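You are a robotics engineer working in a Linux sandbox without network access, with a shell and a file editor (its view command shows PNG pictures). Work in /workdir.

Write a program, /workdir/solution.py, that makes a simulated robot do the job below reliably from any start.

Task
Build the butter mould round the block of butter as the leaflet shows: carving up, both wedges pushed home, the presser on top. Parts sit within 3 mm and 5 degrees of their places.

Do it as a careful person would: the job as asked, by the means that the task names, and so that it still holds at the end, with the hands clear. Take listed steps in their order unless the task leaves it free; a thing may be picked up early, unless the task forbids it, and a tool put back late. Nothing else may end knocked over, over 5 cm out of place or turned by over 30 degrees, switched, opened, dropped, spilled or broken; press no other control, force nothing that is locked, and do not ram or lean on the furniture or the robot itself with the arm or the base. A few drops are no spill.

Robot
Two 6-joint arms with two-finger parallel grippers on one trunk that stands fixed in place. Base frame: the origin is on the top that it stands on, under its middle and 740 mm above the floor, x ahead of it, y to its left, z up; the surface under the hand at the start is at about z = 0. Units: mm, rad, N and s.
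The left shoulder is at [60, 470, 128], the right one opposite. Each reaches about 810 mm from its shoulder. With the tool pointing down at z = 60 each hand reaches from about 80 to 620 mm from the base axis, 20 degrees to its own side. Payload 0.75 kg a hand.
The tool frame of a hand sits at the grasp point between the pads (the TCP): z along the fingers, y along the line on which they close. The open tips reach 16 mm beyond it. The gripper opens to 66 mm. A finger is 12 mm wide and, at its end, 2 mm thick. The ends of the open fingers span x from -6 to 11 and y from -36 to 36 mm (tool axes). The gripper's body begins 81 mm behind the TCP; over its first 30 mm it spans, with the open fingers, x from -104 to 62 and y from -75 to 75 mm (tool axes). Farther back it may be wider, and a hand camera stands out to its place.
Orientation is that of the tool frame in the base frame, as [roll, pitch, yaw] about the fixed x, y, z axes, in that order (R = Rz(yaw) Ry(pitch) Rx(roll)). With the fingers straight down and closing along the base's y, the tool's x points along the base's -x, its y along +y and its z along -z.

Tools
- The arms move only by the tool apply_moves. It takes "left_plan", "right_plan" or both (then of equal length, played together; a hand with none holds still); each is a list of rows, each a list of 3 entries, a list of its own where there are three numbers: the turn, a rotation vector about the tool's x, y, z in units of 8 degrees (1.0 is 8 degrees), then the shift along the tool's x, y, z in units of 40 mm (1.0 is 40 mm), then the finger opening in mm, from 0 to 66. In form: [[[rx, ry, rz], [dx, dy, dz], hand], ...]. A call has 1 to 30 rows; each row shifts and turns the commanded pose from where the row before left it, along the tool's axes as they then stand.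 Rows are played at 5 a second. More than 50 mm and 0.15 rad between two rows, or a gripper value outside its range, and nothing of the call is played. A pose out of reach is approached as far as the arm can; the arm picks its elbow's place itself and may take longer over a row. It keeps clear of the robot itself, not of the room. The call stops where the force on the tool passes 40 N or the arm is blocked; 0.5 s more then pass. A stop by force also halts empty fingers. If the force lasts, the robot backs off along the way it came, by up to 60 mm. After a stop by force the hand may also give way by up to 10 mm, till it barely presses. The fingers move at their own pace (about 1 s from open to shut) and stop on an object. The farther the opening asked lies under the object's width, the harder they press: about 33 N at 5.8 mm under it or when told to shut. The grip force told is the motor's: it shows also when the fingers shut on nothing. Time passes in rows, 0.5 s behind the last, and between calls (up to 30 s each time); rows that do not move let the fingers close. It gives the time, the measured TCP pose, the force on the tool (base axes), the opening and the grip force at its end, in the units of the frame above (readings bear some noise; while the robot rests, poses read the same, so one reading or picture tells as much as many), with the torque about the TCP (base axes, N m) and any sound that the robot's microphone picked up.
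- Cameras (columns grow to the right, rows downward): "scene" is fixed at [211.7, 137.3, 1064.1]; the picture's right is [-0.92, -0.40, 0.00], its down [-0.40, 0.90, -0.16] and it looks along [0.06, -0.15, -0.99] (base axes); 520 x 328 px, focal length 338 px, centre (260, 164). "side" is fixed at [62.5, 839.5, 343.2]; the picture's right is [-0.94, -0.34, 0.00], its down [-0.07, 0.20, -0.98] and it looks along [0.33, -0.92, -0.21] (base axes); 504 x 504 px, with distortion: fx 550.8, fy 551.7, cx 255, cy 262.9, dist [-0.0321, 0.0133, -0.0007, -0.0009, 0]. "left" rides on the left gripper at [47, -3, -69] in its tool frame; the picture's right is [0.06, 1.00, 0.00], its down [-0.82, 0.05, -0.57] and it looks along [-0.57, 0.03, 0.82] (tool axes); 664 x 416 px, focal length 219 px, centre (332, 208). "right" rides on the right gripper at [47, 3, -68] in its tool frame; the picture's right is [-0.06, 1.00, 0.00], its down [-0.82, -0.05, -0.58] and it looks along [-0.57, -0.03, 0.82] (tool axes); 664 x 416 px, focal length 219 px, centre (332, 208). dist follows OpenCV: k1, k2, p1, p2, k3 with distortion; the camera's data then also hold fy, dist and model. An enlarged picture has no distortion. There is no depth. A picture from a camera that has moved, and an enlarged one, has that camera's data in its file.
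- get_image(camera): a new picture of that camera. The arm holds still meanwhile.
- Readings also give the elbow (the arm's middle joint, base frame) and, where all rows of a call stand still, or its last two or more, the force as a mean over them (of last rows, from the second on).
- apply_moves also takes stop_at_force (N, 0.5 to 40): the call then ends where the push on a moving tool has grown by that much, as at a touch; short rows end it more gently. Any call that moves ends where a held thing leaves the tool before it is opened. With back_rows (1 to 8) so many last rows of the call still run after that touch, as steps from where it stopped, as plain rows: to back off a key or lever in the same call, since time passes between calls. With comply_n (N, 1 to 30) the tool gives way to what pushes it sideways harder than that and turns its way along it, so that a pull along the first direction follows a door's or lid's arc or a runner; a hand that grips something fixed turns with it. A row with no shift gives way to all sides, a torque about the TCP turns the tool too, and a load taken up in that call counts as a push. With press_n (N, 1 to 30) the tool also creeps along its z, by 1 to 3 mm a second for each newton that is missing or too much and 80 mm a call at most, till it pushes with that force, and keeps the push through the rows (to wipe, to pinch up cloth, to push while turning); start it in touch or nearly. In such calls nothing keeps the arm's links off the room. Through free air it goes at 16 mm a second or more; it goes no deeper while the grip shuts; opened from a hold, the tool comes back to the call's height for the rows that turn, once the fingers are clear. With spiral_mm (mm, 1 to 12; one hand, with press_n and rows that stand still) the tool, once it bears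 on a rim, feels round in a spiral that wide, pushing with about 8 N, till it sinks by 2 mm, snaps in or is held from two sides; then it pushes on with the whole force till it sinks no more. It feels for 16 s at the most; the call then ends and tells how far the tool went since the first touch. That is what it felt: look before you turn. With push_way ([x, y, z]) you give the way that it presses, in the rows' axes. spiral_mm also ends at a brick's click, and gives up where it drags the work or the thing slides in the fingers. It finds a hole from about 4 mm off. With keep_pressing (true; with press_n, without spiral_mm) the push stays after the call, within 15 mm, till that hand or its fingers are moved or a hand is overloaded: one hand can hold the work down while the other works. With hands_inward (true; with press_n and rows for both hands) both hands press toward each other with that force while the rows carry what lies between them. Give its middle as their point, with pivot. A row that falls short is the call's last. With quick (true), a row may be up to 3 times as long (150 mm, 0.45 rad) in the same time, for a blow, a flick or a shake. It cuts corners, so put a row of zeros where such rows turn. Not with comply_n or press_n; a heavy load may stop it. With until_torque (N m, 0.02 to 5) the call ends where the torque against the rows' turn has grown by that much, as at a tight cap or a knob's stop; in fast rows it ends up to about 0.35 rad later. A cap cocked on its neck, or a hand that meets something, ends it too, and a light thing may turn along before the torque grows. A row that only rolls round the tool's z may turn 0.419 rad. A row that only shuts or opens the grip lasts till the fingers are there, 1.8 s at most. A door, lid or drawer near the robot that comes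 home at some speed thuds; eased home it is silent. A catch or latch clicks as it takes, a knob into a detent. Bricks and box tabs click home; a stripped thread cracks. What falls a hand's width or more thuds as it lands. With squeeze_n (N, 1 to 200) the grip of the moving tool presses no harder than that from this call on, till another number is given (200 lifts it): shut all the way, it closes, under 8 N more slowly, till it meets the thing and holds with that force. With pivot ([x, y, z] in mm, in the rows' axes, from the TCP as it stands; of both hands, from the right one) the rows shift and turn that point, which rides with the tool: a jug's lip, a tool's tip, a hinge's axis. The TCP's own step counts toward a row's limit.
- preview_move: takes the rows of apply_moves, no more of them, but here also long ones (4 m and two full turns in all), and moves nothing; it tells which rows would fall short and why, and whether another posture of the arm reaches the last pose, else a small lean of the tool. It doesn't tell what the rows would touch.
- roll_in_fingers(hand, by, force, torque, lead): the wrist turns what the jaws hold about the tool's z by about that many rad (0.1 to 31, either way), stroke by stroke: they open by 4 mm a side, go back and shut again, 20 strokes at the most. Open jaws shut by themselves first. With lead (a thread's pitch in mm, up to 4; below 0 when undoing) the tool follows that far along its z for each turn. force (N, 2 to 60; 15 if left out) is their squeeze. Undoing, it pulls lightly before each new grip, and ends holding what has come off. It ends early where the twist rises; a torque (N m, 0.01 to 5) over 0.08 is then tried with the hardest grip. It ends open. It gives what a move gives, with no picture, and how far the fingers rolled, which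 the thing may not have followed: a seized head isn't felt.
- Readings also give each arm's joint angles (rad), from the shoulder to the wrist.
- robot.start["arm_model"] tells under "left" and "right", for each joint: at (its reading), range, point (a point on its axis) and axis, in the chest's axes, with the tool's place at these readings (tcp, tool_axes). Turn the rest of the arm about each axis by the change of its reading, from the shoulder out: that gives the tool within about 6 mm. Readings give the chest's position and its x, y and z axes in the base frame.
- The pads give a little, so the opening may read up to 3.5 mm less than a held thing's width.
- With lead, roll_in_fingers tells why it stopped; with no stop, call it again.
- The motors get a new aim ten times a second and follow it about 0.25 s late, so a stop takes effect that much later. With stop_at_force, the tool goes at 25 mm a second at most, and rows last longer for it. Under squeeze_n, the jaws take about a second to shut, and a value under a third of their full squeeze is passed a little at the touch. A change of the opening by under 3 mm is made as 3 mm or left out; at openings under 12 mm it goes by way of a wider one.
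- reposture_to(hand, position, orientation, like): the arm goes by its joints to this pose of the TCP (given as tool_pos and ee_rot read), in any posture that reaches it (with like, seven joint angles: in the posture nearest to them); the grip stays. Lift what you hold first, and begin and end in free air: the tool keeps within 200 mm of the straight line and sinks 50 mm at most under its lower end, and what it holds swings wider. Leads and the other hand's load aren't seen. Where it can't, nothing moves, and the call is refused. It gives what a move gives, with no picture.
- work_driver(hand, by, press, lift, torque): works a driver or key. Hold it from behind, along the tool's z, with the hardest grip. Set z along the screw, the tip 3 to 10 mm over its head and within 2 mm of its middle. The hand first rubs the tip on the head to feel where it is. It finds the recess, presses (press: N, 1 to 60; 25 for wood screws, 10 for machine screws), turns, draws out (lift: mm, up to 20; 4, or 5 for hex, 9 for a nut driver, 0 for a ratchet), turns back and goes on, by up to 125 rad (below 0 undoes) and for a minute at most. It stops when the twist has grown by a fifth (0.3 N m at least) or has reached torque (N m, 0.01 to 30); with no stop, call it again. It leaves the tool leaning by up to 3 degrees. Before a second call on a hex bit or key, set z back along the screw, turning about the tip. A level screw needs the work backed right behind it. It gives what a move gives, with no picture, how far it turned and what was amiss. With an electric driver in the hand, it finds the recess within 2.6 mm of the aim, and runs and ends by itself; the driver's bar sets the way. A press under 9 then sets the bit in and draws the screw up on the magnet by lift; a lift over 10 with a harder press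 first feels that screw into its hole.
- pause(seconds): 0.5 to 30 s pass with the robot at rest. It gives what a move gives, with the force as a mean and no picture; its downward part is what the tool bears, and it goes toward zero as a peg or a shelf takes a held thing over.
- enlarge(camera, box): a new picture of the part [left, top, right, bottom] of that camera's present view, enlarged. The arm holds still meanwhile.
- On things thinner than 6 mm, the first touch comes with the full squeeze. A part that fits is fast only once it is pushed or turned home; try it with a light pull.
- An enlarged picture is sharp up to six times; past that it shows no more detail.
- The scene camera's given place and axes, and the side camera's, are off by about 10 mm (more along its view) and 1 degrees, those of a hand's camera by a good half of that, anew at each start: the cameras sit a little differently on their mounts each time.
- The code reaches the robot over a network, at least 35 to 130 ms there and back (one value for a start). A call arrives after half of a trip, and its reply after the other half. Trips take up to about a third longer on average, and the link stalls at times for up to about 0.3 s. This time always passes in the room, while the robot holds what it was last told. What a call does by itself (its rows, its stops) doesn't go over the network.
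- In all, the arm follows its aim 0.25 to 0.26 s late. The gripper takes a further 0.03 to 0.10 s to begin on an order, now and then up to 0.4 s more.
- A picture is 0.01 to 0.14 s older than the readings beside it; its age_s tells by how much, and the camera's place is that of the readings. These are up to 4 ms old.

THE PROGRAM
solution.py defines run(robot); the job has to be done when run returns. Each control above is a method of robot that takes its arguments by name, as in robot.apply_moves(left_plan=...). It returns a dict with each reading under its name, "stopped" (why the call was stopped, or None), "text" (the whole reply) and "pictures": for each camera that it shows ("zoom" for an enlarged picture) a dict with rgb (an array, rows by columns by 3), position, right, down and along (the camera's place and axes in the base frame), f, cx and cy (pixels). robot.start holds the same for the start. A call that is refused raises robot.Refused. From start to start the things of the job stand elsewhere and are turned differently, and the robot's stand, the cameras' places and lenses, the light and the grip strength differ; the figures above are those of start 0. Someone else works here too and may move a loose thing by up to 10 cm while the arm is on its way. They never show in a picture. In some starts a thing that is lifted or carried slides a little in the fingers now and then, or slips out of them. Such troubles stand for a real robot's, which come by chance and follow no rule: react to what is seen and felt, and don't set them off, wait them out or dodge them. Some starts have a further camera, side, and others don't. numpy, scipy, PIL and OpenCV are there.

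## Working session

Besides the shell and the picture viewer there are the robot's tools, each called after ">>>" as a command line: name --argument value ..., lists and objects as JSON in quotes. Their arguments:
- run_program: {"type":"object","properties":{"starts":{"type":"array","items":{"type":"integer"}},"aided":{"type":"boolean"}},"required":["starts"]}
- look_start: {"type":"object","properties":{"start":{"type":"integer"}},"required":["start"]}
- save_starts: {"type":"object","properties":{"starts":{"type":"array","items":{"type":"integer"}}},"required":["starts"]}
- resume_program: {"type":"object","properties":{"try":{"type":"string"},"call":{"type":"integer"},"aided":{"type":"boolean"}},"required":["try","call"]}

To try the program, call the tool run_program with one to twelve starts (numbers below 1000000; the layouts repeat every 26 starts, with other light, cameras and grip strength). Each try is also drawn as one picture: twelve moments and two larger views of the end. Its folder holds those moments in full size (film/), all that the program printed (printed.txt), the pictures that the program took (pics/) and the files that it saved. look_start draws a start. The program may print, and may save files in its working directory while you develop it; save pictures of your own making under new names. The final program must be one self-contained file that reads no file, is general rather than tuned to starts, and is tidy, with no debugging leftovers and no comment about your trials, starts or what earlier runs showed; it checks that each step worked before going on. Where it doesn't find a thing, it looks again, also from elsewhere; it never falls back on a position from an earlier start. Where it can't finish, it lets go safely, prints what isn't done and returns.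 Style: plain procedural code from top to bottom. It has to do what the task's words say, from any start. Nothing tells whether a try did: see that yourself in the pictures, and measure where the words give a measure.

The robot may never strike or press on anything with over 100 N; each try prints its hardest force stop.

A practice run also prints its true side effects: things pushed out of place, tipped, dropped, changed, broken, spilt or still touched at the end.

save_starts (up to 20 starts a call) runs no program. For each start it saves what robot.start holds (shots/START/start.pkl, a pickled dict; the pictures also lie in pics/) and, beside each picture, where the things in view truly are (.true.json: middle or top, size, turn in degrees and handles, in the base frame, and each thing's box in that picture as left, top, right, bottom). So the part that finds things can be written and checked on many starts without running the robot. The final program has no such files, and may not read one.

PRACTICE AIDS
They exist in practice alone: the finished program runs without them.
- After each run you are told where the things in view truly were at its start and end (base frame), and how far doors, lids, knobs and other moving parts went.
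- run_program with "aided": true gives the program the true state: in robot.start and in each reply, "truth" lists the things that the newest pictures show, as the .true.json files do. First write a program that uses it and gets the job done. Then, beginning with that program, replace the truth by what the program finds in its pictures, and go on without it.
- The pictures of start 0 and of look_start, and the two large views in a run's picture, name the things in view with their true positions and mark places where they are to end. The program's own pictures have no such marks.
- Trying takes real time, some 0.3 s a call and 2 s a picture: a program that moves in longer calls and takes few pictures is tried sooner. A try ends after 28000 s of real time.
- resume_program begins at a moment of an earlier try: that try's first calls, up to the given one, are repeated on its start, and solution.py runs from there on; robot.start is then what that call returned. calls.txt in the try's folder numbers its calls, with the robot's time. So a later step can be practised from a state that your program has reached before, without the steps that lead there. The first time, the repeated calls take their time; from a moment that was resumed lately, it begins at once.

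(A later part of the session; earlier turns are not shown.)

>>> run_program --starts '[52,79,54,55,57,58,59,60,61,62,63,64]' --aided true

```text
start 52: the program ran to its end; ended at 967 s after 598 calls; force stops 0; side effects: none; picture: runs/023_start52/film.png
truly, at the start (base frame, mm): butter mould bed middle [389.0, -16.0, 32.0], turned -59.0 degrees; carved wheat plate middle [198.0, 61.0, 8.0], turned -96.0 degrees; block of cold butter middle [175.0, 280.0, 28.0], turned -65.0 degrees; grooved side board middle [407.0, 301.0, 61.0], turned -89.0 degrees; grooved side board middle [459.0, 302.0, 61.0], turned -89.0 degrees; end board middle [432.0, -210.0, 48.0], turned -4.0 degrees; end board middle [484.0, -214.0, 48.0], turned -4.0 degrees; wedge middle [285.0, -218.0, 57.0], turned -55.0 degrees; tie bar middle [201.0, -389.0, 8.0], turned 84.0 degrees; wedge middle [321.0, -269.0, 57.0], turned -55.0 degrees; tie bar middle [123.0, -236.0, 8.0], turned 18.0 degrees; presser middle [225.0, -98.0, 30.0], turned 84.0 degrees; wedge block middle [303.0, -243.0, 18.0], turned -55.0 degrees; short drying block middle [458.0, -212.0, 12.0], turned -94.0 degrees; long drying block middle [433.0, 302.0, 12.0], turned -89.0 degrees; butter slab middle [208.0, 283.0, 3.0], turned -91.0 degrees
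truly, at the end (base frame, mm): butter mould bed middle [390.0, -16.0, 32.0], turned -59.0 degrees; carved wheat plate middle [390.0, -16.0, 26.0], turned -59.0 degrees; block of cold butter middle [393.0, -17.0, 55.0], turned -59.0 degrees; grooved side board middle [360.0, -35.0, 65.0], turned 121.0 degrees; grooved side board middle [421.0, 2.0, 65.0], turned -59.0 degrees; end board middle [357.0, 40.0, 58.0], turned -59.0 degrees; end board middle [424.0, -72.0, 58.0], turned -59.0 degrees; wedge middle [431.0, 9.0, 67.0], turned -59.0 degrees; tie bar middle [349.0, 53.0, 105.0], turned -59.0 degrees; wedge middle [350.0, -42.0, 67.0], turned 121.0 degrees; tie bar middle [432.0, -84.0, 105.0], turned 121.0 degrees; presser middle [390.0, -17.0, 107.0], turned 121.0 degrees; butter slab middle [208.0, 283.0, 3.0], turned -91.0 degrees; wedge block middle [301.0, -248.0, 18.0], turned -55.0 degrees; long drying block middle [431.0, 302.0, 12.0], turned -89.0 degrees
real 1137 s, cpu 162 s seated 11 looks 95

start 79: the program ran to its end; ended at 1125 s after 713 calls; force stops 0; side effects: none; picture: runs/023_start79/film.png
truly, at the start (base frame, mm): butter mould bed middle [364.0, 99.0, 32.0], turned 127.0 degrees; carved wheat plate middle [205.0, 294.0, 8.0], turned -8.0 degrees; block of cold butter middle [216.0, 529.0, 28.0], turned -80.0 degrees; grooved side board middle [384.0, 419.0, 61.0], turned -110.0 degrees; grooved side board middle [433.0, 401.0, 61.0], turned -110.0 degrees; end board middle [333.0, -139.0, 48.0], turned 5.0 degrees; end board middle [385.0, -135.0, 48.0], turned 5.0 degrees; wedge middle [476.0, -253.0, 57.0], turned -100.0 degrees; tie bar middle [212.0, -306.0, 8.0], turned 33.0 degrees; wedge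 middle [465.0, -314.0, 57.0], turned -100.0 degrees; tie bar middle [136.0, -64.0, 8.0], turned 154.0 degrees; presser middle [128.0, 171.0, 30.0], turned -101.0 degrees; short drying block middle [359.0, -137.0, 12.0], turned -85.0 degrees; wedge block middle [470.0, -284.0, 18.0], turned -100.0 degrees; leaflet middle [610.0, 28.0, 133.0], turned -87.0 degrees; long drying block middle [409.0, 410.0, 12.0], turned -110.0 degrees
truly, at the end (base frame, mm): butter mould bed middle [365.0, 99.0, 32.0], turned 127.0 degrees; carved wheat plate middle [365.0, 99.0, 26.0], turned -53.0 degrees; block of cold butter middle [364.0, 101.0, 55.0], turned -53.0 degrees; grooved side board middle [336.0, 78.0, 65.0], turned 127.0 degrees; grooved side board middle [393.0, 121.0, 65.0], turned -53.0 degrees; end board middle [325.0, 152.0, 58.0], turned 127.0 degrees; end board middle [404.0, 47.0, 58.0], turned -53.0 degrees; wedge middle [403.0, 129.0, 67.0], turned -53.0 degrees; tie bar middle [413.0, 35.0, 105.0], turned 127.0 degrees; wedge middle [326.0, 71.0, 67.0], turned -53.0 degrees; tie bar middle [316.0, 164.0, 105.0], turned 127.0 degrees; presser middle [363.0, 100.0, 107.0], turned 126.0 degrees; butter slab middle [217.0, 459.0, 3.0], turned -92.0 degrees; long drying block middle [406.0, 413.0, 12.0], turned -111.0 degrees; wedge block middle [469.0, -287.0, 18.0], turned -100.0 degrees
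c92   STOP 92 stopped in row 22 (left hand): the held thing left the tool; the commanded pose is now the measured one | t: 151.4 left_
c92 TROUBLE the butter slipped out of the left hand
c413 TROUBLE the right hand met something
real 1323 s, cpu 209 s seated 11 looks 104

start 54: the program ran to its end; ended at 969 s after 608 calls; force stops 0; side effects: none; picture: runs/023_start54/film.png
truly, at the start (base frame, mm): butter mould bed middle [316.0, -48.0, 32.0], turned -88.0 degrees; carved wheat plate middle [126.0, 22.0, 8.0], turned -72.0 degrees; block of cold butter middle [249.0, 391.0, 28.0], turned 46.0 degrees; grooved side board middle [380.0, 233.0, 61.0], turned -93.0 degrees; grooved side board middle [432.0, 231.0, 61.0], turned -93.0 degrees; end board middle [325.0, -252.0, 48.0], turned -9.0 degrees; end board middle [377.0, -260.0, 48.0], turned -9.0 degrees; wedge middle [363.0, -420.0, 57.0], turned -106.0 degrees; tie bar middle [456.0, -358.0, 8.0], turned -28.0 degrees; wedge middle [346.0, -480.0, 57.0], turned -106.0 degrees; tie bar middle [182.0, -379.0, 8.0], turned -178.0 degrees; presser middle [171.0, -216.0, 30.0], turned -95.0 degrees; short drying block middle [351.0, -256.0, 12.0], turned -99.0 degrees; long drying block middle [406.0, 232.0, 12.0], turned -93.0 degrees; leaflet middle [579.0, -34.0, 133.0], turned -92.0 degrees; wedge block middle [354.0, -450.0, 18.0], turned -106.0 degrees
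truly, at the end (base frame, mm): butter mould bed middle [316.0, -52.0, 32.0], turned -88.0 degrees; carved wheat plate middle [317.0, -52.0, 26.0], turned 92.0 degrees; block of cold butter middle [315.0, -52.0, 55.0], turned 92.0 degrees; grooved side board middle [352.0, -50.0, 65.0], turned -88.0 degrees; grooved side board middle [280.0, -52.0, 65.0], turned 92.0 degrees; end board middle [315.0, 14.0, 58.0], turned -88.0 degrees; end board middle [319.0, -116.0, 58.0], turned 91.0 degrees; wedge middle [364.0, -49.0, 67.0], turned 92.0 degrees; tie bar middle [313.0, 30.0, 105.0], turned -88.0 degrees; wedge middle [269.0, -52.0, 67.0], turned 92.0 degrees; tie bar middle [319.0, -131.0, 105.0], turned 92.0 degrees; presser middle [315.0, -51.0, 107.0], turned 92.0 degrees; wedge block middle [354.0, -450.0, 18.0], turned -106.0 degrees; butter slab middle [268.0, 354.0, 3.0], turned -82.0 degrees; short drying block middle [349.0, -256.0, 12.0], turned -99.0 degrees; long drying block middle [405.0, 232.0, 12.0], turned -93.0 degrees
c104   STOP 104 stopped in row 6 (left hand): the held thing left the tool; the commanded pose is now the measured one | t: 152.6 left_
c104 TROUBLE the butter slipped out of the left hand
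real 1138 s, cpu 157 s seated 11 looks 92

start 55: the program ran to its end; ended at 450 s after 258 calls; force stops 0; side effects: none; picture: runs/023_start55/film.png
truly, at the start (base frame, mm): butter mould bed middle [394.0, -76.0, 32.0], turned 172.0 degrees; carved wheat plate middle [143.0, -14.0, 8.0], turned 118.0 degrees; block of cold butter middle [182.0, 284.0, 28.0], turned -130.0 degrees; grooved side board middle [416.0, 227.0, 61.0], turned -63.0 degrees; grooved side board middle [463.0, 251.0, 61.0], turned -63.0 degrees; end board middle [328.0, -229.0, 48.0], turned -18.0 degrees; end board middle [378.0, -245.0, 48.0], turned -18.0 degrees; wedge middle [479.0, -391.0, 57.0], turned -105.0 degrees; tie bar middle [192.0, -206.0, 8.0], turned 150.0 degrees; wedge middle [463.0, -451.0, 57.0], turned -105.0 degrees; tie bar middle [189.0, -341.0, 8.0], turned -83.0 degrees; presser middle [336.0, -455.0, 30.0], turned 168.0 degrees; short drying block middle [353.0, -237.0, 12.0], turned -108.0 degrees; wedge block middle [471.0, -421.0, 18.0], turned -105.0 degrees; long drying block middle [440.0, 239.0, 12.0], turned -63.0 degrees; butter slab middle [211.0, 287.0, 3.0], turned -108.0 degrees
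truly, at the end (base frame, mm): butter mould bed middle [394.0, -76.0, 32.0], turned 172.0 degrees; carved wheat plate middle [395.0, -76.0, 26.0], turned 171.0 degrees; block of cold butter middle [393.0, -77.0, 55.0], turned -9.0 degrees; grooved side board middle [317.0, 180.0, 6.0], turned -70.0 degrees; grooved side board middle [461.0, 252.0, 61.0], turned -63.0 degrees; end board middle [328.0, -229.0, 48.0], turned -18.0 degrees; end board middle [378.0, -245.0, 48.0], turned -18.0 degrees; wedge middle [479.0, -391.0, 57.0], turned -105.0 degrees; tie bar middle [192.0, -206.0, 8.0], turned 150.0 degrees; wedge middle [463.0, -451.0, 57.0], turned -105.0 degrees; tie bar middle [189.0, -341.0, 8.0], turned -83.0 degrees; presser middle [336.0, -455.0, 30.0], turned 168.0 degrees; long drying block middle [438.0, 240.0, 12.0], turned -63.0 degrees; butter slab middle [211.0, 288.0, 3.0], turned -108.0 degrees; leaflet middle [654.0, -31.0, 133.0], turned -93.0 degrees; wedge block middle [471.0, -421.0, 18.0], turned -105.0 degrees
c123 TROUBLE the butter does not sit right
c213   STOP 213 stopped in row 9 (left hand): the held thing left the tool; the commanded pose is now the measured one | t: 355.7 left_
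c213 TROUBLE the side board slipped out of the left hand
c230 TROUBLE the side board is not where it was
c244 TROUBLE the side board is not where it was
c258 TROUBLE the side board is not where it was
c258 GAVE UP the side board is not where it was
real 677 s, cpu 153 s seated 2 looks 33

start 57: the program ran to its end; ended at 944 s after 602 calls; force stops 0; side effects: none; picture: runs/023_start57/film.png
truly, at the start (base frame, mm): butter mould bed middle [257.0, 56.0, 32.0], turned -78.0 degrees; carved wheat plate middle [240.0, 285.0, 8.0], turned 49.0 degrees; block of cold butter middle [226.0, 490.0, 28.0], turned -132.0 degrees; grooved side board middle [409.0, 255.0, 61.0], turned -79.0 degrees; grooved side board middle [460.0, 264.0, 61.0], turned -79.0 degrees; end board middle [378.0, -137.0, 48.0], turned 10.0 degrees; end board middle [429.0, -128.0, 48.0], turned 10.0 degrees; wedge middle [401.0, -235.0, 57.0], turned -88.0 degrees; tie bar middle [573.0, -169.0, 8.0], turned -88.0 degrees; wedge middle [403.0, -297.0, 57.0], turned -88.0 degrees; tie bar middle [149.0, -132.0, 8.0], turned -17.0 degrees; presser middle [283.0, -308.0, 30.0], turned 97.0 degrees; long drying block middle [434.0, 259.0, 12.0], turned -79.0 degrees; wedge block middle [402.0, -266.0, 18.0], turned -88.0 degrees; leaflet middle [615.0, 161.0, 133.0], turned -90.0 degrees; short drying block middle [403.0, -132.0, 12.0], turned -80.0 degrees
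truly, at the end (base frame, mm): butter mould bed middle [257.0, 56.0, 32.0], turned -79.0 degrees; carved wheat plate middle [258.0, 55.0, 26.0], turned -79.0 degrees; block of cold butter middle [256.0, 55.0, 55.0], turned -79.0 degrees; grooved side board middle [292.0, 64.0, 65.0], turned -79.0 degrees; grooved side board middle [222.0, 49.0, 65.0], turned 102.0 degrees; end board middle [244.0, 120.0, 58.0], turned -78.0 degrees; end board middle [270.0, -8.0, 58.0], turned 102.0 degrees; wedge middle [304.0, 66.0, 67.0], turned -79.0 degrees; tie bar middle [273.0, -22.0, 105.0], turned -78.0 degrees; wedge middle [210.0, 47.0, 67.0], turned 101.0 degrees; tie bar middle [241.0, 135.0, 105.0], turned 102.0 degrees; presser middle [256.0, 56.0, 107.0], turned -78.0 degrees; butter slab middle [271.0, 470.0, 3.0], turned -100.0 degrees; wedge block middle [399.0, -266.0, 18.0], turned -87.0 degrees; long drying block middle [432.0, 259.0, 12.0], turned -79.0 degrees
c85 TROUBLE the left hand cannot get to the butter
c110 TROUBLE the left hand cannot get to the butter
real 1116 s, cpu 160 s seated 11 looks 93

start 58: the program ran to its end; ended at 941 s after 590 calls; force stops 0; side effects: none; picture: runs/023_start58/film.png
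truly, at the start (base frame, mm): butter mould bed middle [169.0, -33.0, 32.0], turned -99.0 degrees; carved wheat plate middle [247.0, 159.0, 8.0], turned -91.0 degrees; block of cold butter middle [238.0, 418.0, 26.0], turned -165.0 degrees; grooved side board middle [443.0, 289.0, 61.0], turned -85.0 degrees; grooved side board middle [494.0, 293.0, 61.0], turned -85.0 degrees; end board middle [354.0, -181.0, 48.0], turned 22.0 degrees; end board middle [402.0, -161.0, 48.0], turned 22.0 degrees; wedge middle [365.0, -327.0, 57.0], turned -102.0 degrees; tie bar middle [429.0, -491.0, 8.0], turned 48.0 degrees; wedge middle [352.0, -387.0, 57.0], turned -102.0 degrees; tie bar middle [324.0, -502.0, 8.0], turned 39.0 degrees; presser middle [229.0, -271.0, 30.0], turned 66.0 degrees; short drying block middle [378.0, -171.0, 12.0], turned -68.0 degrees; wedge block middle [358.0, -357.0, 18.0], turned -102.0 degrees; leaflet middle [651.0, -36.0, 133.0], turned -89.0 degrees; long drying block middle [469.0, 291.0, 12.0], turned -85.0 degrees
truly, at the end (base frame, mm): butter mould bed middle [169.0, -33.0, 32.0], turned -99.0 degrees; carved wheat plate middle [169.0, -34.0, 26.0], turned 81.0 degrees; block of cold butter middle [169.0, -35.0, 55.0], turned -100.0 degrees; grooved side board middle [205.0, -39.0, 65.0], turned -99.0 degrees; grooved side board middle [134.0, -27.0, 65.0], turned 81.0 degrees; end board middle [180.0, 31.0, 58.0], turned 81.0 degrees; end board middle [159.0, -98.0, 58.0], turned 81.0 degrees; wedge middle [216.0, -40.0, 67.0], turned 81.0 degrees; tie bar middle [183.0, 46.0, 105.0], turned 81.0 degrees; wedge middle [122.0, -25.0, 67.0], turned 81.0 degrees; tie bar middle [156.0, -112.0, 105.0], turned -99.0 degrees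; presser middle [169.0, -34.0, 107.0], turned 81.0 degrees; butter slab middle [312.0, 377.0, 3.0], turned -93.0 degrees; wedge block middle [355.0, -358.0, 18.0], turned -102.0 degrees; long drying block middle [465.0, 291.0, 12.0], turned -85.0 degrees
real 1095 s, cpu 148 s seated 11 looks 90

start 59: the program ran to its end; ended at 982 s after 623 calls; force stops 0; side effects: none; picture: runs/023_start59/film.png
truly, at the start (base frame, mm): butter mould bed middle [365.0, -117.0, 32.0], turned 142.0 degrees; carved wheat plate middle [135.0, 73.0, 8.0], turned 28.0 degrees; block of cold butter middle [188.0, 318.0, 28.0], turned 58.0 degrees; grooved side board middle [376.0, 234.0, 61.0], turned -107.0 degrees; grooved side board middle [426.0, 219.0, 61.0], turned -107.0 degrees; end board middle [426.0, -329.0, 48.0], turned 15.0 degrees; end board middle [476.0, -316.0, 48.0], turned 15.0 degrees; wedge middle [420.0, -436.0, 57.0], turned -75.0 degrees; tie bar middle [185.0, -267.0, 8.0], turned 140.0 degrees; wedge middle [435.0, -496.0, 57.0], turned -75.0 degrees; tie bar middle [494.0, -596.0, 8.0], turned 108.0 degrees; presser middle [216.0, -537.0, 30.0], turned 47.0 degrees; long drying block middle [401.0, 226.0, 12.0], turned -107.0 degrees; short drying block middle [451.0, -323.0, 12.0], turned -75.0 degrees; wedge block middle [427.0, -466.0, 18.0], turned -75.0 degrees; butter slab middle [232.0, 302.0, 3.0], turned -113.0 degrees
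truly, at the end (base frame, mm): butter mould bed middle [365.0, -117.0, 32.0], turned 142.0 degrees; carved wheat plate middle [366.0, -117.0, 26.0], turned 142.0 degrees; block of cold butter middle [366.0, -118.0, 55.0], turned -37.0 degrees; grooved side board middle [343.0, -145.0, 65.0], turned 142.0 degrees; grooved side board middle [387.0, -88.0, 65.0], turned -38.0 degrees; end board middle [314.0, -77.0, 58.0], turned -38.0 degrees; end board middle [417.0, -157.0, 58.0], turned -38.0 degrees; wedge middle [394.0, -79.0, 67.0], turned -38.0 degrees; tie bar middle [428.0, -167.0, 105.0], turned 142.0 degrees; wedge middle [336.0, -155.0, 67.0], turned -38.0 degrees; tie bar middle [302.0, -68.0, 105.0], turned 142.0 degrees; presser middle [365.0, -117.0, 107.0], turned 142.0 degrees; butter slab middle [232.0, 302.0, 3.0], turned -113.0 degrees; wedge block middle [424.0, -466.0, 18.0], turned -75.0 degrees; short drying block middle [449.0, -323.0, 12.0], turned -75.0 degrees; long drying block middle [400.0, 227.0, 12.0], turned -107.0 degrees
real 1202 s, cpu 174 s seated 11 looks 98

start 60: the program ran to its end; ended at 1052 s after 582 calls; force stops 0; side effects: none; picture: runs/023_start60/film.png
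truly, at the start (base frame, mm): butter mould bed middle [352.0, 12.0, 32.0], turned 90.0 degrees; carved wheat plate middle [280.0, 217.0, 8.0], turned -79.0 degrees; block of cold butter middle [297.0, 485.0, 28.0], turned -42.0 degrees; grooved side board middle [389.0, 265.0, 61.0], turned -79.0 degrees; grooved side board middle [440.0, 275.0, 61.0], turned -79.0 degrees; end board middle [351.0, -170.0, 48.0], turned -3.0 degrees; end board middle [403.0, -172.0, 48.0], turned -3.0 degrees; wedge middle [348.0, -342.0, 57.0], turned -123.0 degrees; tie bar middle [199.0, 72.0, 8.0], turned -25.0 degrees; wedge middle [315.0, -394.0, 57.0], turned -123.0 degrees; tie bar middle [464.0, -241.0, 8.0], turned -17.0 degrees; presser middle [117.0, -103.0, 30.0], turned 30.0 degrees; short drying block middle [377.0, -171.0, 12.0], turned -93.0 degrees; long drying block middle [414.0, 270.0, 12.0], turned -79.0 degrees; wedge block middle [332.0, -368.0, 18.0], turned -123.0 degrees; leaflet middle [647.0, -84.0, 133.0], turned -88.0 degrees
truly, at the end (base frame, mm): butter mould bed middle [352.0, 13.0, 32.0], turned 90.0 degrees; carved wheat plate middle [352.0, 13.0, 26.0], turned -90.0 degrees; block of cold butter middle [353.0, 12.0, 55.0], turned 90.0 degrees; grooved side board middle [388.0, 12.0, 65.0], turned -90.0 degrees; grooved side board middle [317.0, 12.0, 65.0], turned 90.0 degrees; end board middle [353.0, -53.0, 58.0], turned 90.0 degrees; end board middle [353.0, 78.0, 58.0], turned 90.0 degrees; wedge middle [400.0, 12.0, 67.0], turned 90.0 degrees; tie bar middle [353.0, 92.0, 105.0], turned 90.0 degrees; wedge middle [305.0, 14.0, 67.0], turned -90.0 degrees; tie bar middle [352.0, -68.0, 105.0], turned 90.0 degrees; presser middle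 [352.0, 14.0, 107.0], turned -90.0 degrees; butter slab middle [262.0, 451.0, 3.0], turned -118.0 degrees; wedge block middle [330.0, -369.0, 18.0], turned -123.0 degrees; long drying block middle [411.0, 270.0, 12.0], turned -79.0 degrees
real 1245 s, cpu 190 s seated 11 looks 93

start 61: the program ran to its end; ended at 934 s after 590 calls; force stops 0; side effects: none; picture: runs/023_start61/film.png
truly, at the start (base frame, mm): butter mould bed middle [387.0, -50.0, 32.0], turned -1.0 degrees; carved wheat plate middle [150.0, 98.0, 8.0], turned -144.0 degrees; block of cold butter middle [208.0, 402.0, 26.0], turned 101.0 degrees; grooved side board middle [415.0, 191.0, 61.0], turned -98.0 degrees; grooved side board middle [466.0, 184.0, 61.0], turned -98.0 degrees; end board middle [497.0, -188.0, 48.0], turned -26.0 degrees; end board middle [544.0, -210.0, 48.0], turned -26.0 degrees; wedge middle [436.0, -326.0, 57.0], turned -91.0 degrees; tie bar middle [102.0, -298.0, 8.0], turned 88.0 degrees; wedge middle [435.0, -388.0, 57.0], turned -91.0 degrees; tie bar middle [258.0, -204.0, 8.0], turned 154.0 degrees; presser middle [348.0, -205.0, 30.0], turned -78.0 degrees; wedge block middle [436.0, -357.0, 18.0], turned -91.0 degrees; long drying block middle [440.0, 188.0, 12.0], turned -98.0 degrees; leaflet middle [616.0, 107.0, 133.0], turned -91.0 degrees; short drying block middle [521.0, -199.0, 12.0], turned -116.0 degrees
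truly, at the end (base frame, mm): butter mould bed middle [388.0, -50.0, 32.0], turned -1.0 degrees; carved wheat plate middle [388.0, -49.0, 26.0], turned -1.0 degrees; block of cold butter middle [388.0, -50.0, 55.0], turned 0.0 degrees; grooved side board middle [388.0, -86.0, 65.0], turned 179.0 degrees; grooved side board middle [389.0, -14.0, 65.0], turned -1.0 degrees; end board middle [454.0, -51.0, 58.0], turned -1.0 degrees; end board middle [323.0, -49.0, 58.0], turned -1.0 degrees; wedge middle [388.0, -2.0, 67.0], turned -1.0 degrees; tie bar middle [307.0, -49.0, 105.0], turned 179.0 degrees; wedge middle [387.0, -98.0, 67.0], turned 179.0 degrees; tie bar middle [469.0, -51.0, 105.0], turned 179.0 degrees; presser middle [387.0, -49.0, 107.0], turned -1.0 degrees; butter slab middle [167.0, 309.0, 3.0], turned -96.0 degrees; wedge block middle [435.0, -358.0, 18.0], turned -91.0 degrees
real 1088 s, cpu 155 s seated 11 looks 91

start 62: the program ran to its end; ended at 1088 s after 649 calls; force stops 0; side effects: none; picture: runs/023_start62/film.png
truly, at the start (base frame, mm): butter mould bed middle [269.0, 44.0, 32.0], turned -7.0 degrees; carved wheat plate middle [263.0, 202.0, 8.0], turned -21.0 degrees; block of cold butter middle [237.0, 425.0, 28.0], turned -87.0 degrees; grooved side board middle [427.0, 263.0, 61.0], turned -83.0 degrees; grooved side board middle [478.0, 269.0, 61.0], turned -83.0 degrees; end board middle [441.0, -111.0, 48.0], turned -23.0 degrees; end board middle [489.0, -131.0, 48.0], turned -23.0 degrees; wedge middle [341.0, -217.0, 57.0], turned -93.0 degrees; tie bar middle [103.0, -186.0, 8.0], turned -67.0 degrees; wedge middle [338.0, -279.0, 57.0], turned -93.0 degrees; tie bar middle [191.0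, -335.0, 8.0], turned -92.0 degrees; presser middle [231.0, -86.0, 30.0], turned 9.0 degrees; wedge block middle [339.0, -248.0, 18.0], turned -93.0 degrees; short drying block middle [465.0, -121.0, 12.0], turned -113.0 degrees; long drying block middle [452.0, 266.0, 12.0], turned -83.0 degrees; leaflet middle [644.0, 39.0, 133.0], turned -88.0 degrees
truly, at the end (base frame, mm): butter mould bed middle [268.0, 45.0, 32.0], turned -6.0 degrees; carved wheat plate middle [269.0, 45.0, 26.0], turned 174.0 degrees; block of cold butter middle [267.0, 47.0, 55.0], turned 174.0 degrees; grooved side board middle [263.0, 10.0, 65.0], turned 174.0 degrees; grooved side board middle [272.0, 81.0, 65.0], turned -6.0 degrees; end board middle [333.0, 38.0, 58.0], turned -6.0 degrees; end board middle [202.0, 53.0, 58.0], turned -6.0 degrees; wedge middle [274.0, 93.0, 67.0], turned 174.0 degrees; tie bar middle [188.0, 55.0, 105.0], turned -6.0 degrees; wedge middle [262.0, -2.0, 67.0], turned -6.0 degrees; tie bar middle [347.0, 37.0, 105.0], turned 174.0 degrees; presser middle [268.0, 46.0, 107.0], turned -6.0 degrees; butter slab middle [271.0, 417.0, 3.0], turned -68.0 degrees; wedge block middle [338.0, -248.0, 18.0], turned -93.0 degrees; long drying block middle [451.0, 266.0, 12.0], turned -82.0 degrees
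c481 TROUBLE the tie bar does not sit right
real 1345 s, cpu 220 s seated 11 looks 98

start 63: the program ran to its end; ended at 950 s after 581 calls; force stops 0; side effects: none; picture: runs/023_start63/film.png
truly, at the start (base frame, mm): butter mould bed middle [294.0, 84.0, 32.0], turned 56.0 degrees; carved wheat plate middle [281.0, 315.0, 8.0], turned -147.0 degrees; block of cold butter middle [231.0, 438.0, 28.0], turned 175.0 degrees; grooved side board middle [397.0, 393.0, 61.0], turned -95.0 degrees; grooved side board middle [449.0, 388.0, 61.0], turned -95.0 degrees; end board middle [327.0, -107.0, 48.0], turned -28.0 degrees; end board middle [373.0, -132.0, 48.0], turned -28.0 degrees; wedge middle [303.0, -286.0, 57.0], turned -73.0 degrees; tie bar middle [200.0, -412.0, 8.0], turned 154.0 degrees; wedge middle [322.0, -345.0, 57.0], turned -73.0 degrees; tie bar middle [395.0, -325.0, 8.0], turned 11.0 degrees; presser middle [113.0, -233.0, 30.0], turned 118.0 degrees; wedge block middle [313.0, -315.0, 18.0], turned -73.0 degrees; long drying block middle [423.0, 390.0, 12.0], turned -95.0 degrees; leaflet middle [632.0, 44.0, 133.0], turned -99.0 degrees; short drying block middle [350.0, -120.0, 12.0], turned -118.0 degrees
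truly, at the end (base frame, mm): butter mould bed middle [295.0, 87.0, 32.0], turned 56.0 degrees; carved wheat plate middle [295.0, 87.0, 26.0], turned -124.0 degrees; block of cold butter middle [295.0, 85.0, 55.0], turned -124.0 degrees; grooved side board middle [325.0, 67.0, 65.0], turned -124.0 degrees; grooved side board middle [266.0, 107.0, 65.0], turned 56.0 degrees; end board middle [332.0, 141.0, 58.0], turned 56.0 degrees; end board middle [259.0, 33.0, 58.0], turned 56.0 degrees; wedge middle [255.0, 113.0, 67.0], turned -124.0 degrees; tie bar middle [251.0, 20.0, 105.0], turned 56.0 degrees; wedge middle [335.0, 60.0, 67.0], turned -124.0 degrees; tie bar middle [340.0, 154.0, 105.0], turned 57.0 degrees; presser middle [296.0, 87.0, 107.0], turned 57.0 degrees; butter slab middle [261.0, 478.0, 3.0], turned -63.0 degrees; wedge block middle [310.0, -316.0, 18.0], turned -72.0 degrees; long drying block middle [419.0, 391.0, 12.0], turned -95.0 degrees
real 1131 s, cpu 169 s seated 11 looks 92

start 64: the program ran to its end; ended at 1051 s after 631 calls; force stops 0; side effects: none; picture: runs/023_start64/film.png
truly, at the start (base frame, mm): butter mould bed middle [392.0, 65.0, 32.0], turned 158.0 degrees; carved wheat plate middle [163.0, 267.0, 8.0], turned -145.0 degrees; block of cold butter middle [251.0, 543.0, 27.0], turned 106.0 degrees; grooved side board middle [429.0, 356.0, 61.0], turned -89.0 degrees; grooved side board middle [481.0, 357.0, 61.0], turned -89.0 degrees; end board middle [425.0, -125.0, 48.0], turned -7.0 degrees; end board middle [476.0, -132.0, 48.0], turned -7.0 degrees; wedge middle [484.0, -251.0, 57.0], turned -56.0 degrees; tie bar middle [183.0, 5.0, 8.0], turned -159.0 degrees; wedge middle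 [519.0, -302.0, 57.0], turned -56.0 degrees; tie bar middle [104.0, -233.0, 8.0], turned -19.0 degrees; presser middle [290.0, -136.0, 30.0], turned -150.0 degrees; long drying block middle [455.0, 356.0, 12.0], turned -89.0 degrees; leaflet middle [653.0, 86.0, 133.0], turned -92.0 degrees; short drying block middle [450.0, -128.0, 12.0], turned -97.0 degrees; butter slab middle [291.0, 453.0, 3.0], turned -87.0 degrees
truly, at the end (base frame, mm): butter mould bed middle [393.0, 65.0, 32.0], turned 159.0 degrees; carved wheat plate middle [393.0, 65.0, 26.0], turned 159.0 degrees; block of cold butter middle [392.0, 66.0, 55.0], turned 159.0 degrees; grooved side board middle [381.0, 31.0, 65.0], turned 159.0 degrees; grooved side board middle [406.0, 99.0, 65.0], turned -21.0 degrees; end board middle [454.0, 41.0, 58.0], turned -21.0 degrees; end board middle [332.0, 89.0, 58.0], turned -21.0 degrees; wedge middle [409.0, 110.0, 67.0], turned 159.0 degrees; tie bar middle [319.0, 95.0, 105.0], turned 159.0 degrees; wedge middle [376.0, 20.0, 67.0], turned -21.0 degrees; tie bar middle [469.0, 36.0, 105.0], turned 159.0 degrees; presser middle [393.0, 65.0, 107.0], turned 158.0 degrees; butter slab middle [291.0, 453.0, 3.0], turned -87.0 degrees; long drying block middle [453.0, 357.0, 12.0], turned -89.0 degrees
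c34 TROUBLE the plate is not where it was
real 1247 s, cpu 190 s seated 11 looks 100
```

```bash
cd /workdir; grep -h -A1 "LOSTAT\|^TRUTH" runs/023_start*/log.txt | cut -c1-700; grep -h SHORT runs/023_start*/log.txt | cut -c1-170 | head -30; sed -n '/PLAN.*butter/,/PLAN.*side/p' runs/023_start52/log.txt | cut -c1-200
```

```text
LOSTAT butter [249.5 393.4 113.6|-1.4 1.1 -133.3] from [248.2 394.8 0.1|0.4 0.2 -134.0] [(102, 148.5, {'left': ([247.7, 388.7, 48.1], 50.5), 'right': ([208.0, -486.4, 319.1], 65.9)}), (103, 150.5, {'left': ([245.5, 391.4, 73.6], 50.5), 'right': ([208.0, -486.4, 319.3], 65.9)}), (104, 152.6, {'left': ([251.2, 388.6, 158.4], 37.9), 'right': ([208.0, -486.4, 319.4], 65.9)})]
SEARCH scene camera 1 missing [] ('butter', '[246.3 390.6 0.1|-0.2 0.3 -125.8]')
TRUTH {'name': 'block of cold butter', 'centre': [247.0, 386.0, 28.0], 'size': [112.0, 53.0, 44.0], 'yaw': 54.0, 'tilt': 0, 'foot_top_z': [6.0, 50.0]}
PLAN c118 butter left 0.4 at[ 0.  0. 33.] z[ 0.2 -0.  -1. ] x[1.  0.  0.2] 25s
--
LOSTAT side board 1 [367.7 112.3 69.3|0.0 1.6 -94.7] from [430.1 223.0 8.0|-0.0 -0.0 -63.4] [(211, 350.4, {'left': ([393.5, 272.3, 92.6], 11.3), 'right': ([205.3, -485.2, 319.6], 61.0)}), (212, 352.9, {'left': ([392.0, 274.3, 123.1], 11.3), 'right': ([205.2, -485.2, 319.6], 61.0)}), (213, 355.7, {'left': ([360.5, 166.9, 153.6], 0.0), 'right': ([205.4, -485.0, 319.4], 61.0)})]
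TRUTH {'name': 'grooved side board', 'centre': [317.0, 180.0, 6.0], 'size': [180.0, 12.0, 105.0], 'yaw': -70.0, 'tilt': 90, 'foot_top_z': [0.0, 12.0]}
TRUTH {'name': 'grooved side board', 'centre': [461.0, 252.0, 61.0], 'size': [180.0, 12.0, 105.0], 'yaw': -63.0, 'tilt': 0, 'foot_top_z': [8.0, 113.0]}
PLAN c227 side board 1 right 5.2 at[44.  0. 72.] z[-0.3  0.  -0.9] x[-0.9  0.   0.3] FROM at[-22.   0.  72.] z[ 0.5  0.  -0.9] x[-0.9  0.  -0.5] [200.0 0.0 110.0|-0.0 -0.0 -120.0] 35s
--
LOSTAT butter [356.7 93.2 141.6|-1.7 0.1 -53.4] from [200.7 531.1 0.2|-1.4 1.5 -79.4] [(90, 138.8, {'left': ([209.7, 547.2, 68.6], 52.1), 'right': ([208.8, -484.0, 316.4], 66.1)}), (91, 145.3, {'left': ([399.3, 393.3, 201.9], 52.5), 'right': ([208.7, -484.0, 316.4], 66.1)}), (92, 151.4, {'left': ([357.3, 100.7, 184.7], 24.5), 'right': ([208.6, -484.0, 316.4], 66.1)})]
SEARCH scene camera 1 missing [] ('butter', '[291.9 274.6 -0.0|-0.1 -0.0 -87.8]')
TRUTH {'name': 'block of cold butter', 'centre': [303.0, 274.0, 22.0], 'size': [112.0, 53.0, 44.0], 'yaw': -89.0, 'tilt': 0, 'foot_top_z': [0.0, 44.0]}
PLAN c104 butter left 0.2 at[ 0.  0. 33.] z[ 0.  0. -1.] x[-1.  0.  0.] 26s
  SHORT 76 left  row 2 (row 2: the arm would meet the robot's body; short by 4.0 mm and 0.0 rad)
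  SHORT 79 left  row 1 (row 1: the arm would meet the robot's body; short by 8.0 mm and 0.017 rad)
  SHORT 80 left  row 1 (row 1: the arm would meet the robot's body; short by 6.0 mm and 0.017 rad)
  SHORT 81 left  row 1 (row 1: the arm would meet the robot's body; short by 6.0 mm and 0.017 rad)
  SHORT 82 left  row 1 (row 1: the arm would meet the robot's body; short by 7.0 mm and 0.017 rad)
  SHORT 83 left  row 1 (row 1: the arm would meet the robot's body; short by 6.0 mm and 0.017 rad)
  SHORT 84 left  row 1 (row 1: the arm would meet the robot's body; short by 6.0 mm and 0.017 rad)
  SHORT 104 left  row 1 (row 1: the arm would meet the robot's body; short by 7.0 mm and 0.0 rad)
  SHORT 105 left  row 1 (row 1: the arm would meet the robot's body; short by 5.0 mm and 0.017 rad)
  SHORT 106 left  row 1 (row 1: the arm would meet the robot's body; short by 4.0 mm and 0.017 rad)
  SHORT 107 left  row 1 (row 1: the arm would meet the robot's body; short by 4.0 mm and 0.017 rad)
  SHORT 108 left  row 1 (row 1: the arm would meet the robot's body; short by 4.0 mm and 0.017 rad)
  SHORT 109 left  row 1 (row 1: the arm would meet the robot's body; short by 5.0 mm and 0.017 rad)
PLAN c61 butter left 0.5 at[ 0.  0. 33.] z[ 0.3  0.  -0.9] x[-0.9  0.  -0.3] 8s
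  look007 c65  0.93 v0.93 l[1.4 0.7 1.1|-0.1 0.2 0.1] go
  look008 c67  0.78 v0.78 go 1.4-0
  look009 c70  0.66 v0.66 / 0.68 v0.68 / 0.66 v0.66 go 2.2+0 0.5-1
  look010 c81  0.73 v0.84,0.87 l[0.5 1.3 -1.5|1.2 -0.2 -0.2] r[1.5 0.4 -0.6|0.2 0.1 -0.5] g[-0.7 -0.5 0.6|0.3 -1.3 0.4] go 2.4-2 1.2+1 2.5-3
  look011 c85  0.72 v0.81,0.88 go 3.5+4 0.8+0
      misfit 1.8 1.4 [-0.3 -0.7 0.0|1.3 0.8 1.0]
  look012 c90  0.70 v0.79,0.88 / 0.75 v0.86,0.86 go 1.0-3 1.5-2 0.4-1
      misfit 2.5 2.8 [-2.1 0.1 -1.2|-1.0 1.2 0.6]
  look013 c98  0.79 v0.89,0.87 go 2.5+2 1.5-1 1.4-0 1.7+1 1.6+1 1.6-0
      misfit 1.5 0.8 [-1.4 -0.3 0.2|-0.4 0.4 -0.1]
  look014 c106  0.82 v0.92,0.86 go 0.4+5 2.9+3 2.1-3 0.8-4 1.3-1 0.7-1
      misfit 0.8 2.6 [-0.1 -0.3 -2.4|0.0 -0.2 -0.5]
  look015 c111  0.75 v0.89,0.84 go 2.0+0 2.5+0 0.8-0
      misfit 1.2 1.5 [0.5 -0.4 0.8|-1.0 0.2 0.5]
  look016 c114  0.82 v0.89,0.88 go 0.9+3
      misfit 1.0 1.8 [0.0 1.0 1.6|-0.3 0.2 -0.0]
  look017 c119  0.86 v0.95,0.87 go 1.5+3
      misfit 2.9 0.4 [2.3 1.5 0.2|-0.2 -0.1 -0.1]
PLAN c119 side board 1 left 1.5 at[ 0.  0. 72.] z[-0.3 -0.  -0.9] x[ 0.9  0.  -0.3] 7s
```

```bash
cd /workdir && sed -n '/PLAN.*butter/,/LOSTAT/p' runs/023_start55/log.txt | cut -c1-200; grep -B8 -A2 "TROUBLE the right hand met" runs/023_start79/log.txt | cut -c1-220;  grep -B14 -A2 "TROUBLE" runs/023_start62/log.txt | cut -c1-220
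```

```text
PLAN c71 butter left 1.8 at[ 0.  0. 33.] z[-0.6  0.  -0.8] x[-0.8  0.   0.6] 37s
  look008 c76  0.85 v0.85 l[1.4 1.1 1.8|-0.3 0.0 0.0] go
  look009 c78  0.71 v0.71 / 0.86 v0.86 go 1.2+1
  look010 c82  0.75 v0.75 / 0.75 v0.75 / 0.71 v0.71 go 2.6+1 2.0+0 0.9-1
  look011 c93  0.65 v0.93,0.85 / 0.69 v0.93,0.87 l[1.6 0.7 -3.4|-0.5 -0.1 -0.2] r[0.0 -0.3 1.8|-0.2 0.1 -0.0] g[0.1 -0.1 -0.2|-2.1 -0.1 -0.0] go 1.1-1 2.6-1
  look012 c101  0.64 v0.93,0.82 / 0.66 v0.92,0.83 go 2.0-3 1.3+0 1.4+1 2.0-1 2.6+1 3.5-0
      misfit 4.7 0.9 [0.0 3.9 0.1|0.6 -0.5 -0.8]
  look013 c109  0.64 v0.94,0.81 / 0.63 v0.94,0.81 / 0.62 v0.93,0.81 / 0.68 v0.91,0.84 go 2.1+1 1.4+1 1.9-1 1.6-2 1.2-2 1.1+4
      misfit 4.2 4.7 [-0.8 -1.6 4.0|-1.5 -0.0 2.2]
  look014 c113  0.67 v0.93,0.83 / 0.67 v0.93,0.84 go 2.1+2 0.7+1
      misfit 0.9 2.0 [-0.2 0.8 -0.6|-0.2 -1.4 -0.0]
  look015 c118  0.67 v0.93,0.83 / 0.66 v0.93,0.84 go 3.2-0 1.9-1 1.5+0
      misfit 0.9 1.6 [0.2 -0.2 0.5|0.0 -1.1 0.6]
  look016 c123  0.90 v0.95,0.93 go 2.2+7
      misfit 3.3 0.3 [3.2 0.7 0.2|-0.1 0.1 0.1]
TROUBLE the butter does not sit right
SEARCH scene camera 2 missing [] ('leaflet', '[663.0 -39.2 0.0|-0.0 0.0 -92.3]') ('tie bar 2', '[199.9 -342.2 0.0|-0.0 -0.0 -173.9]')
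PLAN c137 butter right 0.4 at[ 0.  0. 33.] z[ 0. -0. -1.] x[1. 0. 0.] 10s
  look017 c140  0.95 v0.94 r[-0.2 0.0 0.0|0.1 -0.0 -0.0] go
  look018 c144  0.95 v0.94 go 2.5+2 1.9-1 1.2+1
  look019 c147  0.91 v0.93 go 2.9+2 0.4-2
  look020 c159  0.88 v0.89,0.95 r[0.3 0.2 -0.1|0.2 -0.0 -0.1] l[-1.1 -0.4 -0.7|0.5 0.0 -0.1] g[-0.6 0.0 -0.7|0.1 0.2 -0.1] go 1.1-2 1.6-3 0.7+0 3.1-3
  look021 c163  0.78 v0.90,0.89 go 2.9+0 0.6+0
      misfit 1.6 0.8 [-0.6 0.6 -0.3|0.3 -0.4 0.8]
  look022 c171  0.66 v0.87,0.85 / 0.71 v0.87,0.87 go 1.7-1 3.0-1 1.2+2 2.4-0 2.1-0 2.0-0
      misfit 1.9 1.4 [-0.5 1.2 -0.6|-0.6 0.5 -0.6]
  look023 c178  0.66 v0.86,0.86 / 0.78 v0.90,0.88 go 2.2-3 1.2-1 1.7-1 1.4-1 0.6+0
      misfit 1.5 1.7 [-0.4 1.1 0.2|1.5 -0.8 0.3]
  look024 c186  0.67 v0.87,0.87 / 0.66 v0.87,0.86 go 1.6-1 1.4+1 1.2-1 1.2-1 1.7-1 0.3-1
      misfit 0.6 0.9 [-0.1 0.2 -0.4|-0.4 0.3 -0.4]
  look025 c190  0.74 v0.89,0.86 go 4.0+1 0.7+1
      misfit 0.3 0.5 [-0.0 -0.0 0.2|-0.6 0.1 -0.2]
  look026 c195  0.85 v0.91,0.87 go 1.3+5
      misfit 1.3 0.1 [-0.5 -0.9 -0.0|-0.1 0.0 -0.2]
PLAN c195 side board 1 right 5.2 at[22.  0. 72.] z[-0.3  0.  -0.9] x[-0.9  0.   0.3] FROM at[-44.   0.  72.] z[ 0.5 -0.  -0.9] x[0.9 0.  0.5] [200.0 0.0 110.0|-0.0 -0.0 -150.0] 39s
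  look027 c201  0.95 v0.97 l[-0.2 0.4 2.5|-0.1 -0.4 0.0] go
  look028 c205  0.90 v0.94 go 1.7-1 1.2-2 0.8-0
  look029 c208  0.92 v0.95 go 2.1+1 1.1-0
  STOP 213 stopped in row 9 (left hand): the held thing left the tool; the commanded pose is now the measured one | t: 355.7 left_tool_pos: [360.5, 166.9, 153.6] left_ee_rot: [3.105, -0.524, -1.655] l
TROUBLE the side board slipped out of the left hand
LOSTAT side board 1 [367.7 112.3 69.3|0.0 1.6 -94.7] from [430.1 223.0 8.0|-0.0 -0.0 -63.4] [(211, 350.4, {'left': ([393.5, 272.3, 92.6], 11.3), 'right': ([205.3, -485.2, 319.6], 61.0)}), (212, 352.9,
      misfit 0.9 1.3 [-0.8 -0.2 -1.1|-0.0 0.5 0.4]
  look058 c399  0.74 v0.89,0.88 go 1.5-1 1.5+1 1.0-3 1.1-1 0.8+3 0.8+3 1.1-4 1.4-3 2.7+1 0.9+0
      misfit 0.7 1.4 [-0.6 0.1 1.2|-0.4 -0.7 0.5]
    WIGGLE [0.3 0.7 1.7]
  look059 c408  0.71 v0.85,0.92 / 0.70 v0.85,0.92 go 1.5-0 0.9-0 1.4+1 1.0+1 1.8+5 3.3+5
      misfit 2.4 12.5 [-0.2 1.6 12.5|-0.9 -0.2 0.4]
      misfit 2.7 15.9 [1.2 1.3 15.7|-1.2 -0.9 0.6]
      misfit 2.7 15.9 [1.2 1.3 15.7|-1.2 -0.9 0.6]
TROUBLE the right hand met something
PLAN c428 wedge 1 right 0.6 at[ 0.  1. 88.] z[-0.   0.8 -0.6] x[0.  0.6 0.8] 0s
  look060 c435  0.83 v0.87,0.90 r[-1.3 1.3 0.3|-0.1 -0.1 0.0] l[1.0 -1.1 0.4|0.1 0.1 0.0] g[0.5 0.1 -0.7|0.6 -2.5 -0.4] go 1.4+0 1.2-2 2.0+4 3.4+5 4.8-9 3.5-5
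  look063 c439  0.67 v0.94,0.87 / 0.66 v0.93,0.87 go 7.2+18 2.0-0
  look064 c444  0.47 v0.86,0.87 / 0.65 v0.91,0.87 go 2.4-1
      misfit 3.8 1.5 [0.5 3.8 1.1|1.4 0.1 0.2]
PLAN c444 tie bar 1 right 1.0 at[-24.   0.   8.] z[ 0.2 -0.  -1. ] x[1.  0.  0.2] 11s
  look065 c449  0.88 v0.88 r[-0.5 0.5 3.7|-0.1 -0.4 0.0] go
  look066 c453  0.91 v0.91 go 1.5+0 2.1-1 1.2+1
  look067 c455  0.93 v0.93 go 1.3+0
  look068 c467  0.85 v0.95,0.90 r[-0.1 -0.5 -0.2|-0.1 -0.1 -0.1] l[-0.6 0.0 -1.2|0.1 0.1 -0.0] g[-0.7 -0.0 0.7|0.3 -2.7 -0.3] go 2.6+1 1.8-1 0.6+0 1.2-0
  look069 c470  0.77 v0.93,0.86 go 0.5-1
      misfit 1.0 0.8 [0.8 -0.5 -0.7|0.1 -0.1 0.1]
  look070 c476  0.66 v0.90,0.87 / 0.63 v0.89,0.87 / 0.66 v0.90,0.87 / 0.67 v0.90,0.87 go 1.3+2 0.4+0 0.4-3 1.0+3
      misfit 0.5 1.8 [0.1 0.3 -0.6|0.0 -1.4 0.2]
  look071 c481  0.61 v0.91,0.86 / 0.62 v0.91,0.86 / 0.61 v0.91,0.86 / 0.62 v0.92,0.86 / 0.61 v0.91,0.86 / 0.62 v0.92,0.86 go 1.1-3
      misfit 0.4 2.3 [0.1 0.1 -1.3|0.1 -1.1 0.3]
TROUBLE the tie bar does not sit right
PLAN c493 tie bar 1 left 1.1 at[12.  0.  8.] z[ 0.  0. -1.] x[-1.  0.  0.] 4s
  look072 c496  0.58 v0.91 / 0.57 v0.91 / 0.58 v0.91 / 0.57 v0.91 / 0.57 v0.91 / 0.58 v0.91 l[-0.2 -0.3 0.9|-0.2 0.1 0.0] go
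```

```bash
cd /workdir && grep -ho "g\[[^]]*\]" runs/023_start*/log.txt runs/020_start*/log.txt | tr -d 'g[]' | tr '|' ' ' | awk '{m=sqrt($1*$1+$3*$3); if (m>2.5 || $5>4 || $5<-4) print}' ; python3 - <<'E'
import cv2,numpy as np
ims=[cv2.imread(f'/workdir/runs/023_start52/d{n:03d}.jpg') for n in (16,17)]
cv2.imwrite('/workdir/m.png',np.vstack(ims))
E
```

```text
0.8 -0.0 2.7 -0.3 1.8 -0.1
1.6 0.0 3.5 0.1 -0.8 0.2
0.3 0.6 4.7 0.3 2.5 0.8
2.0 0.0 2.2 -0.5 0.0 -0.0
-3.5 0.6 2.0 -0.3 -1.1 0.4
0.2 0.0 4.0 -0.3 -0.2 -0.1
-0.6 -0.0 1.3 0.7 -4.4 -0.1
```

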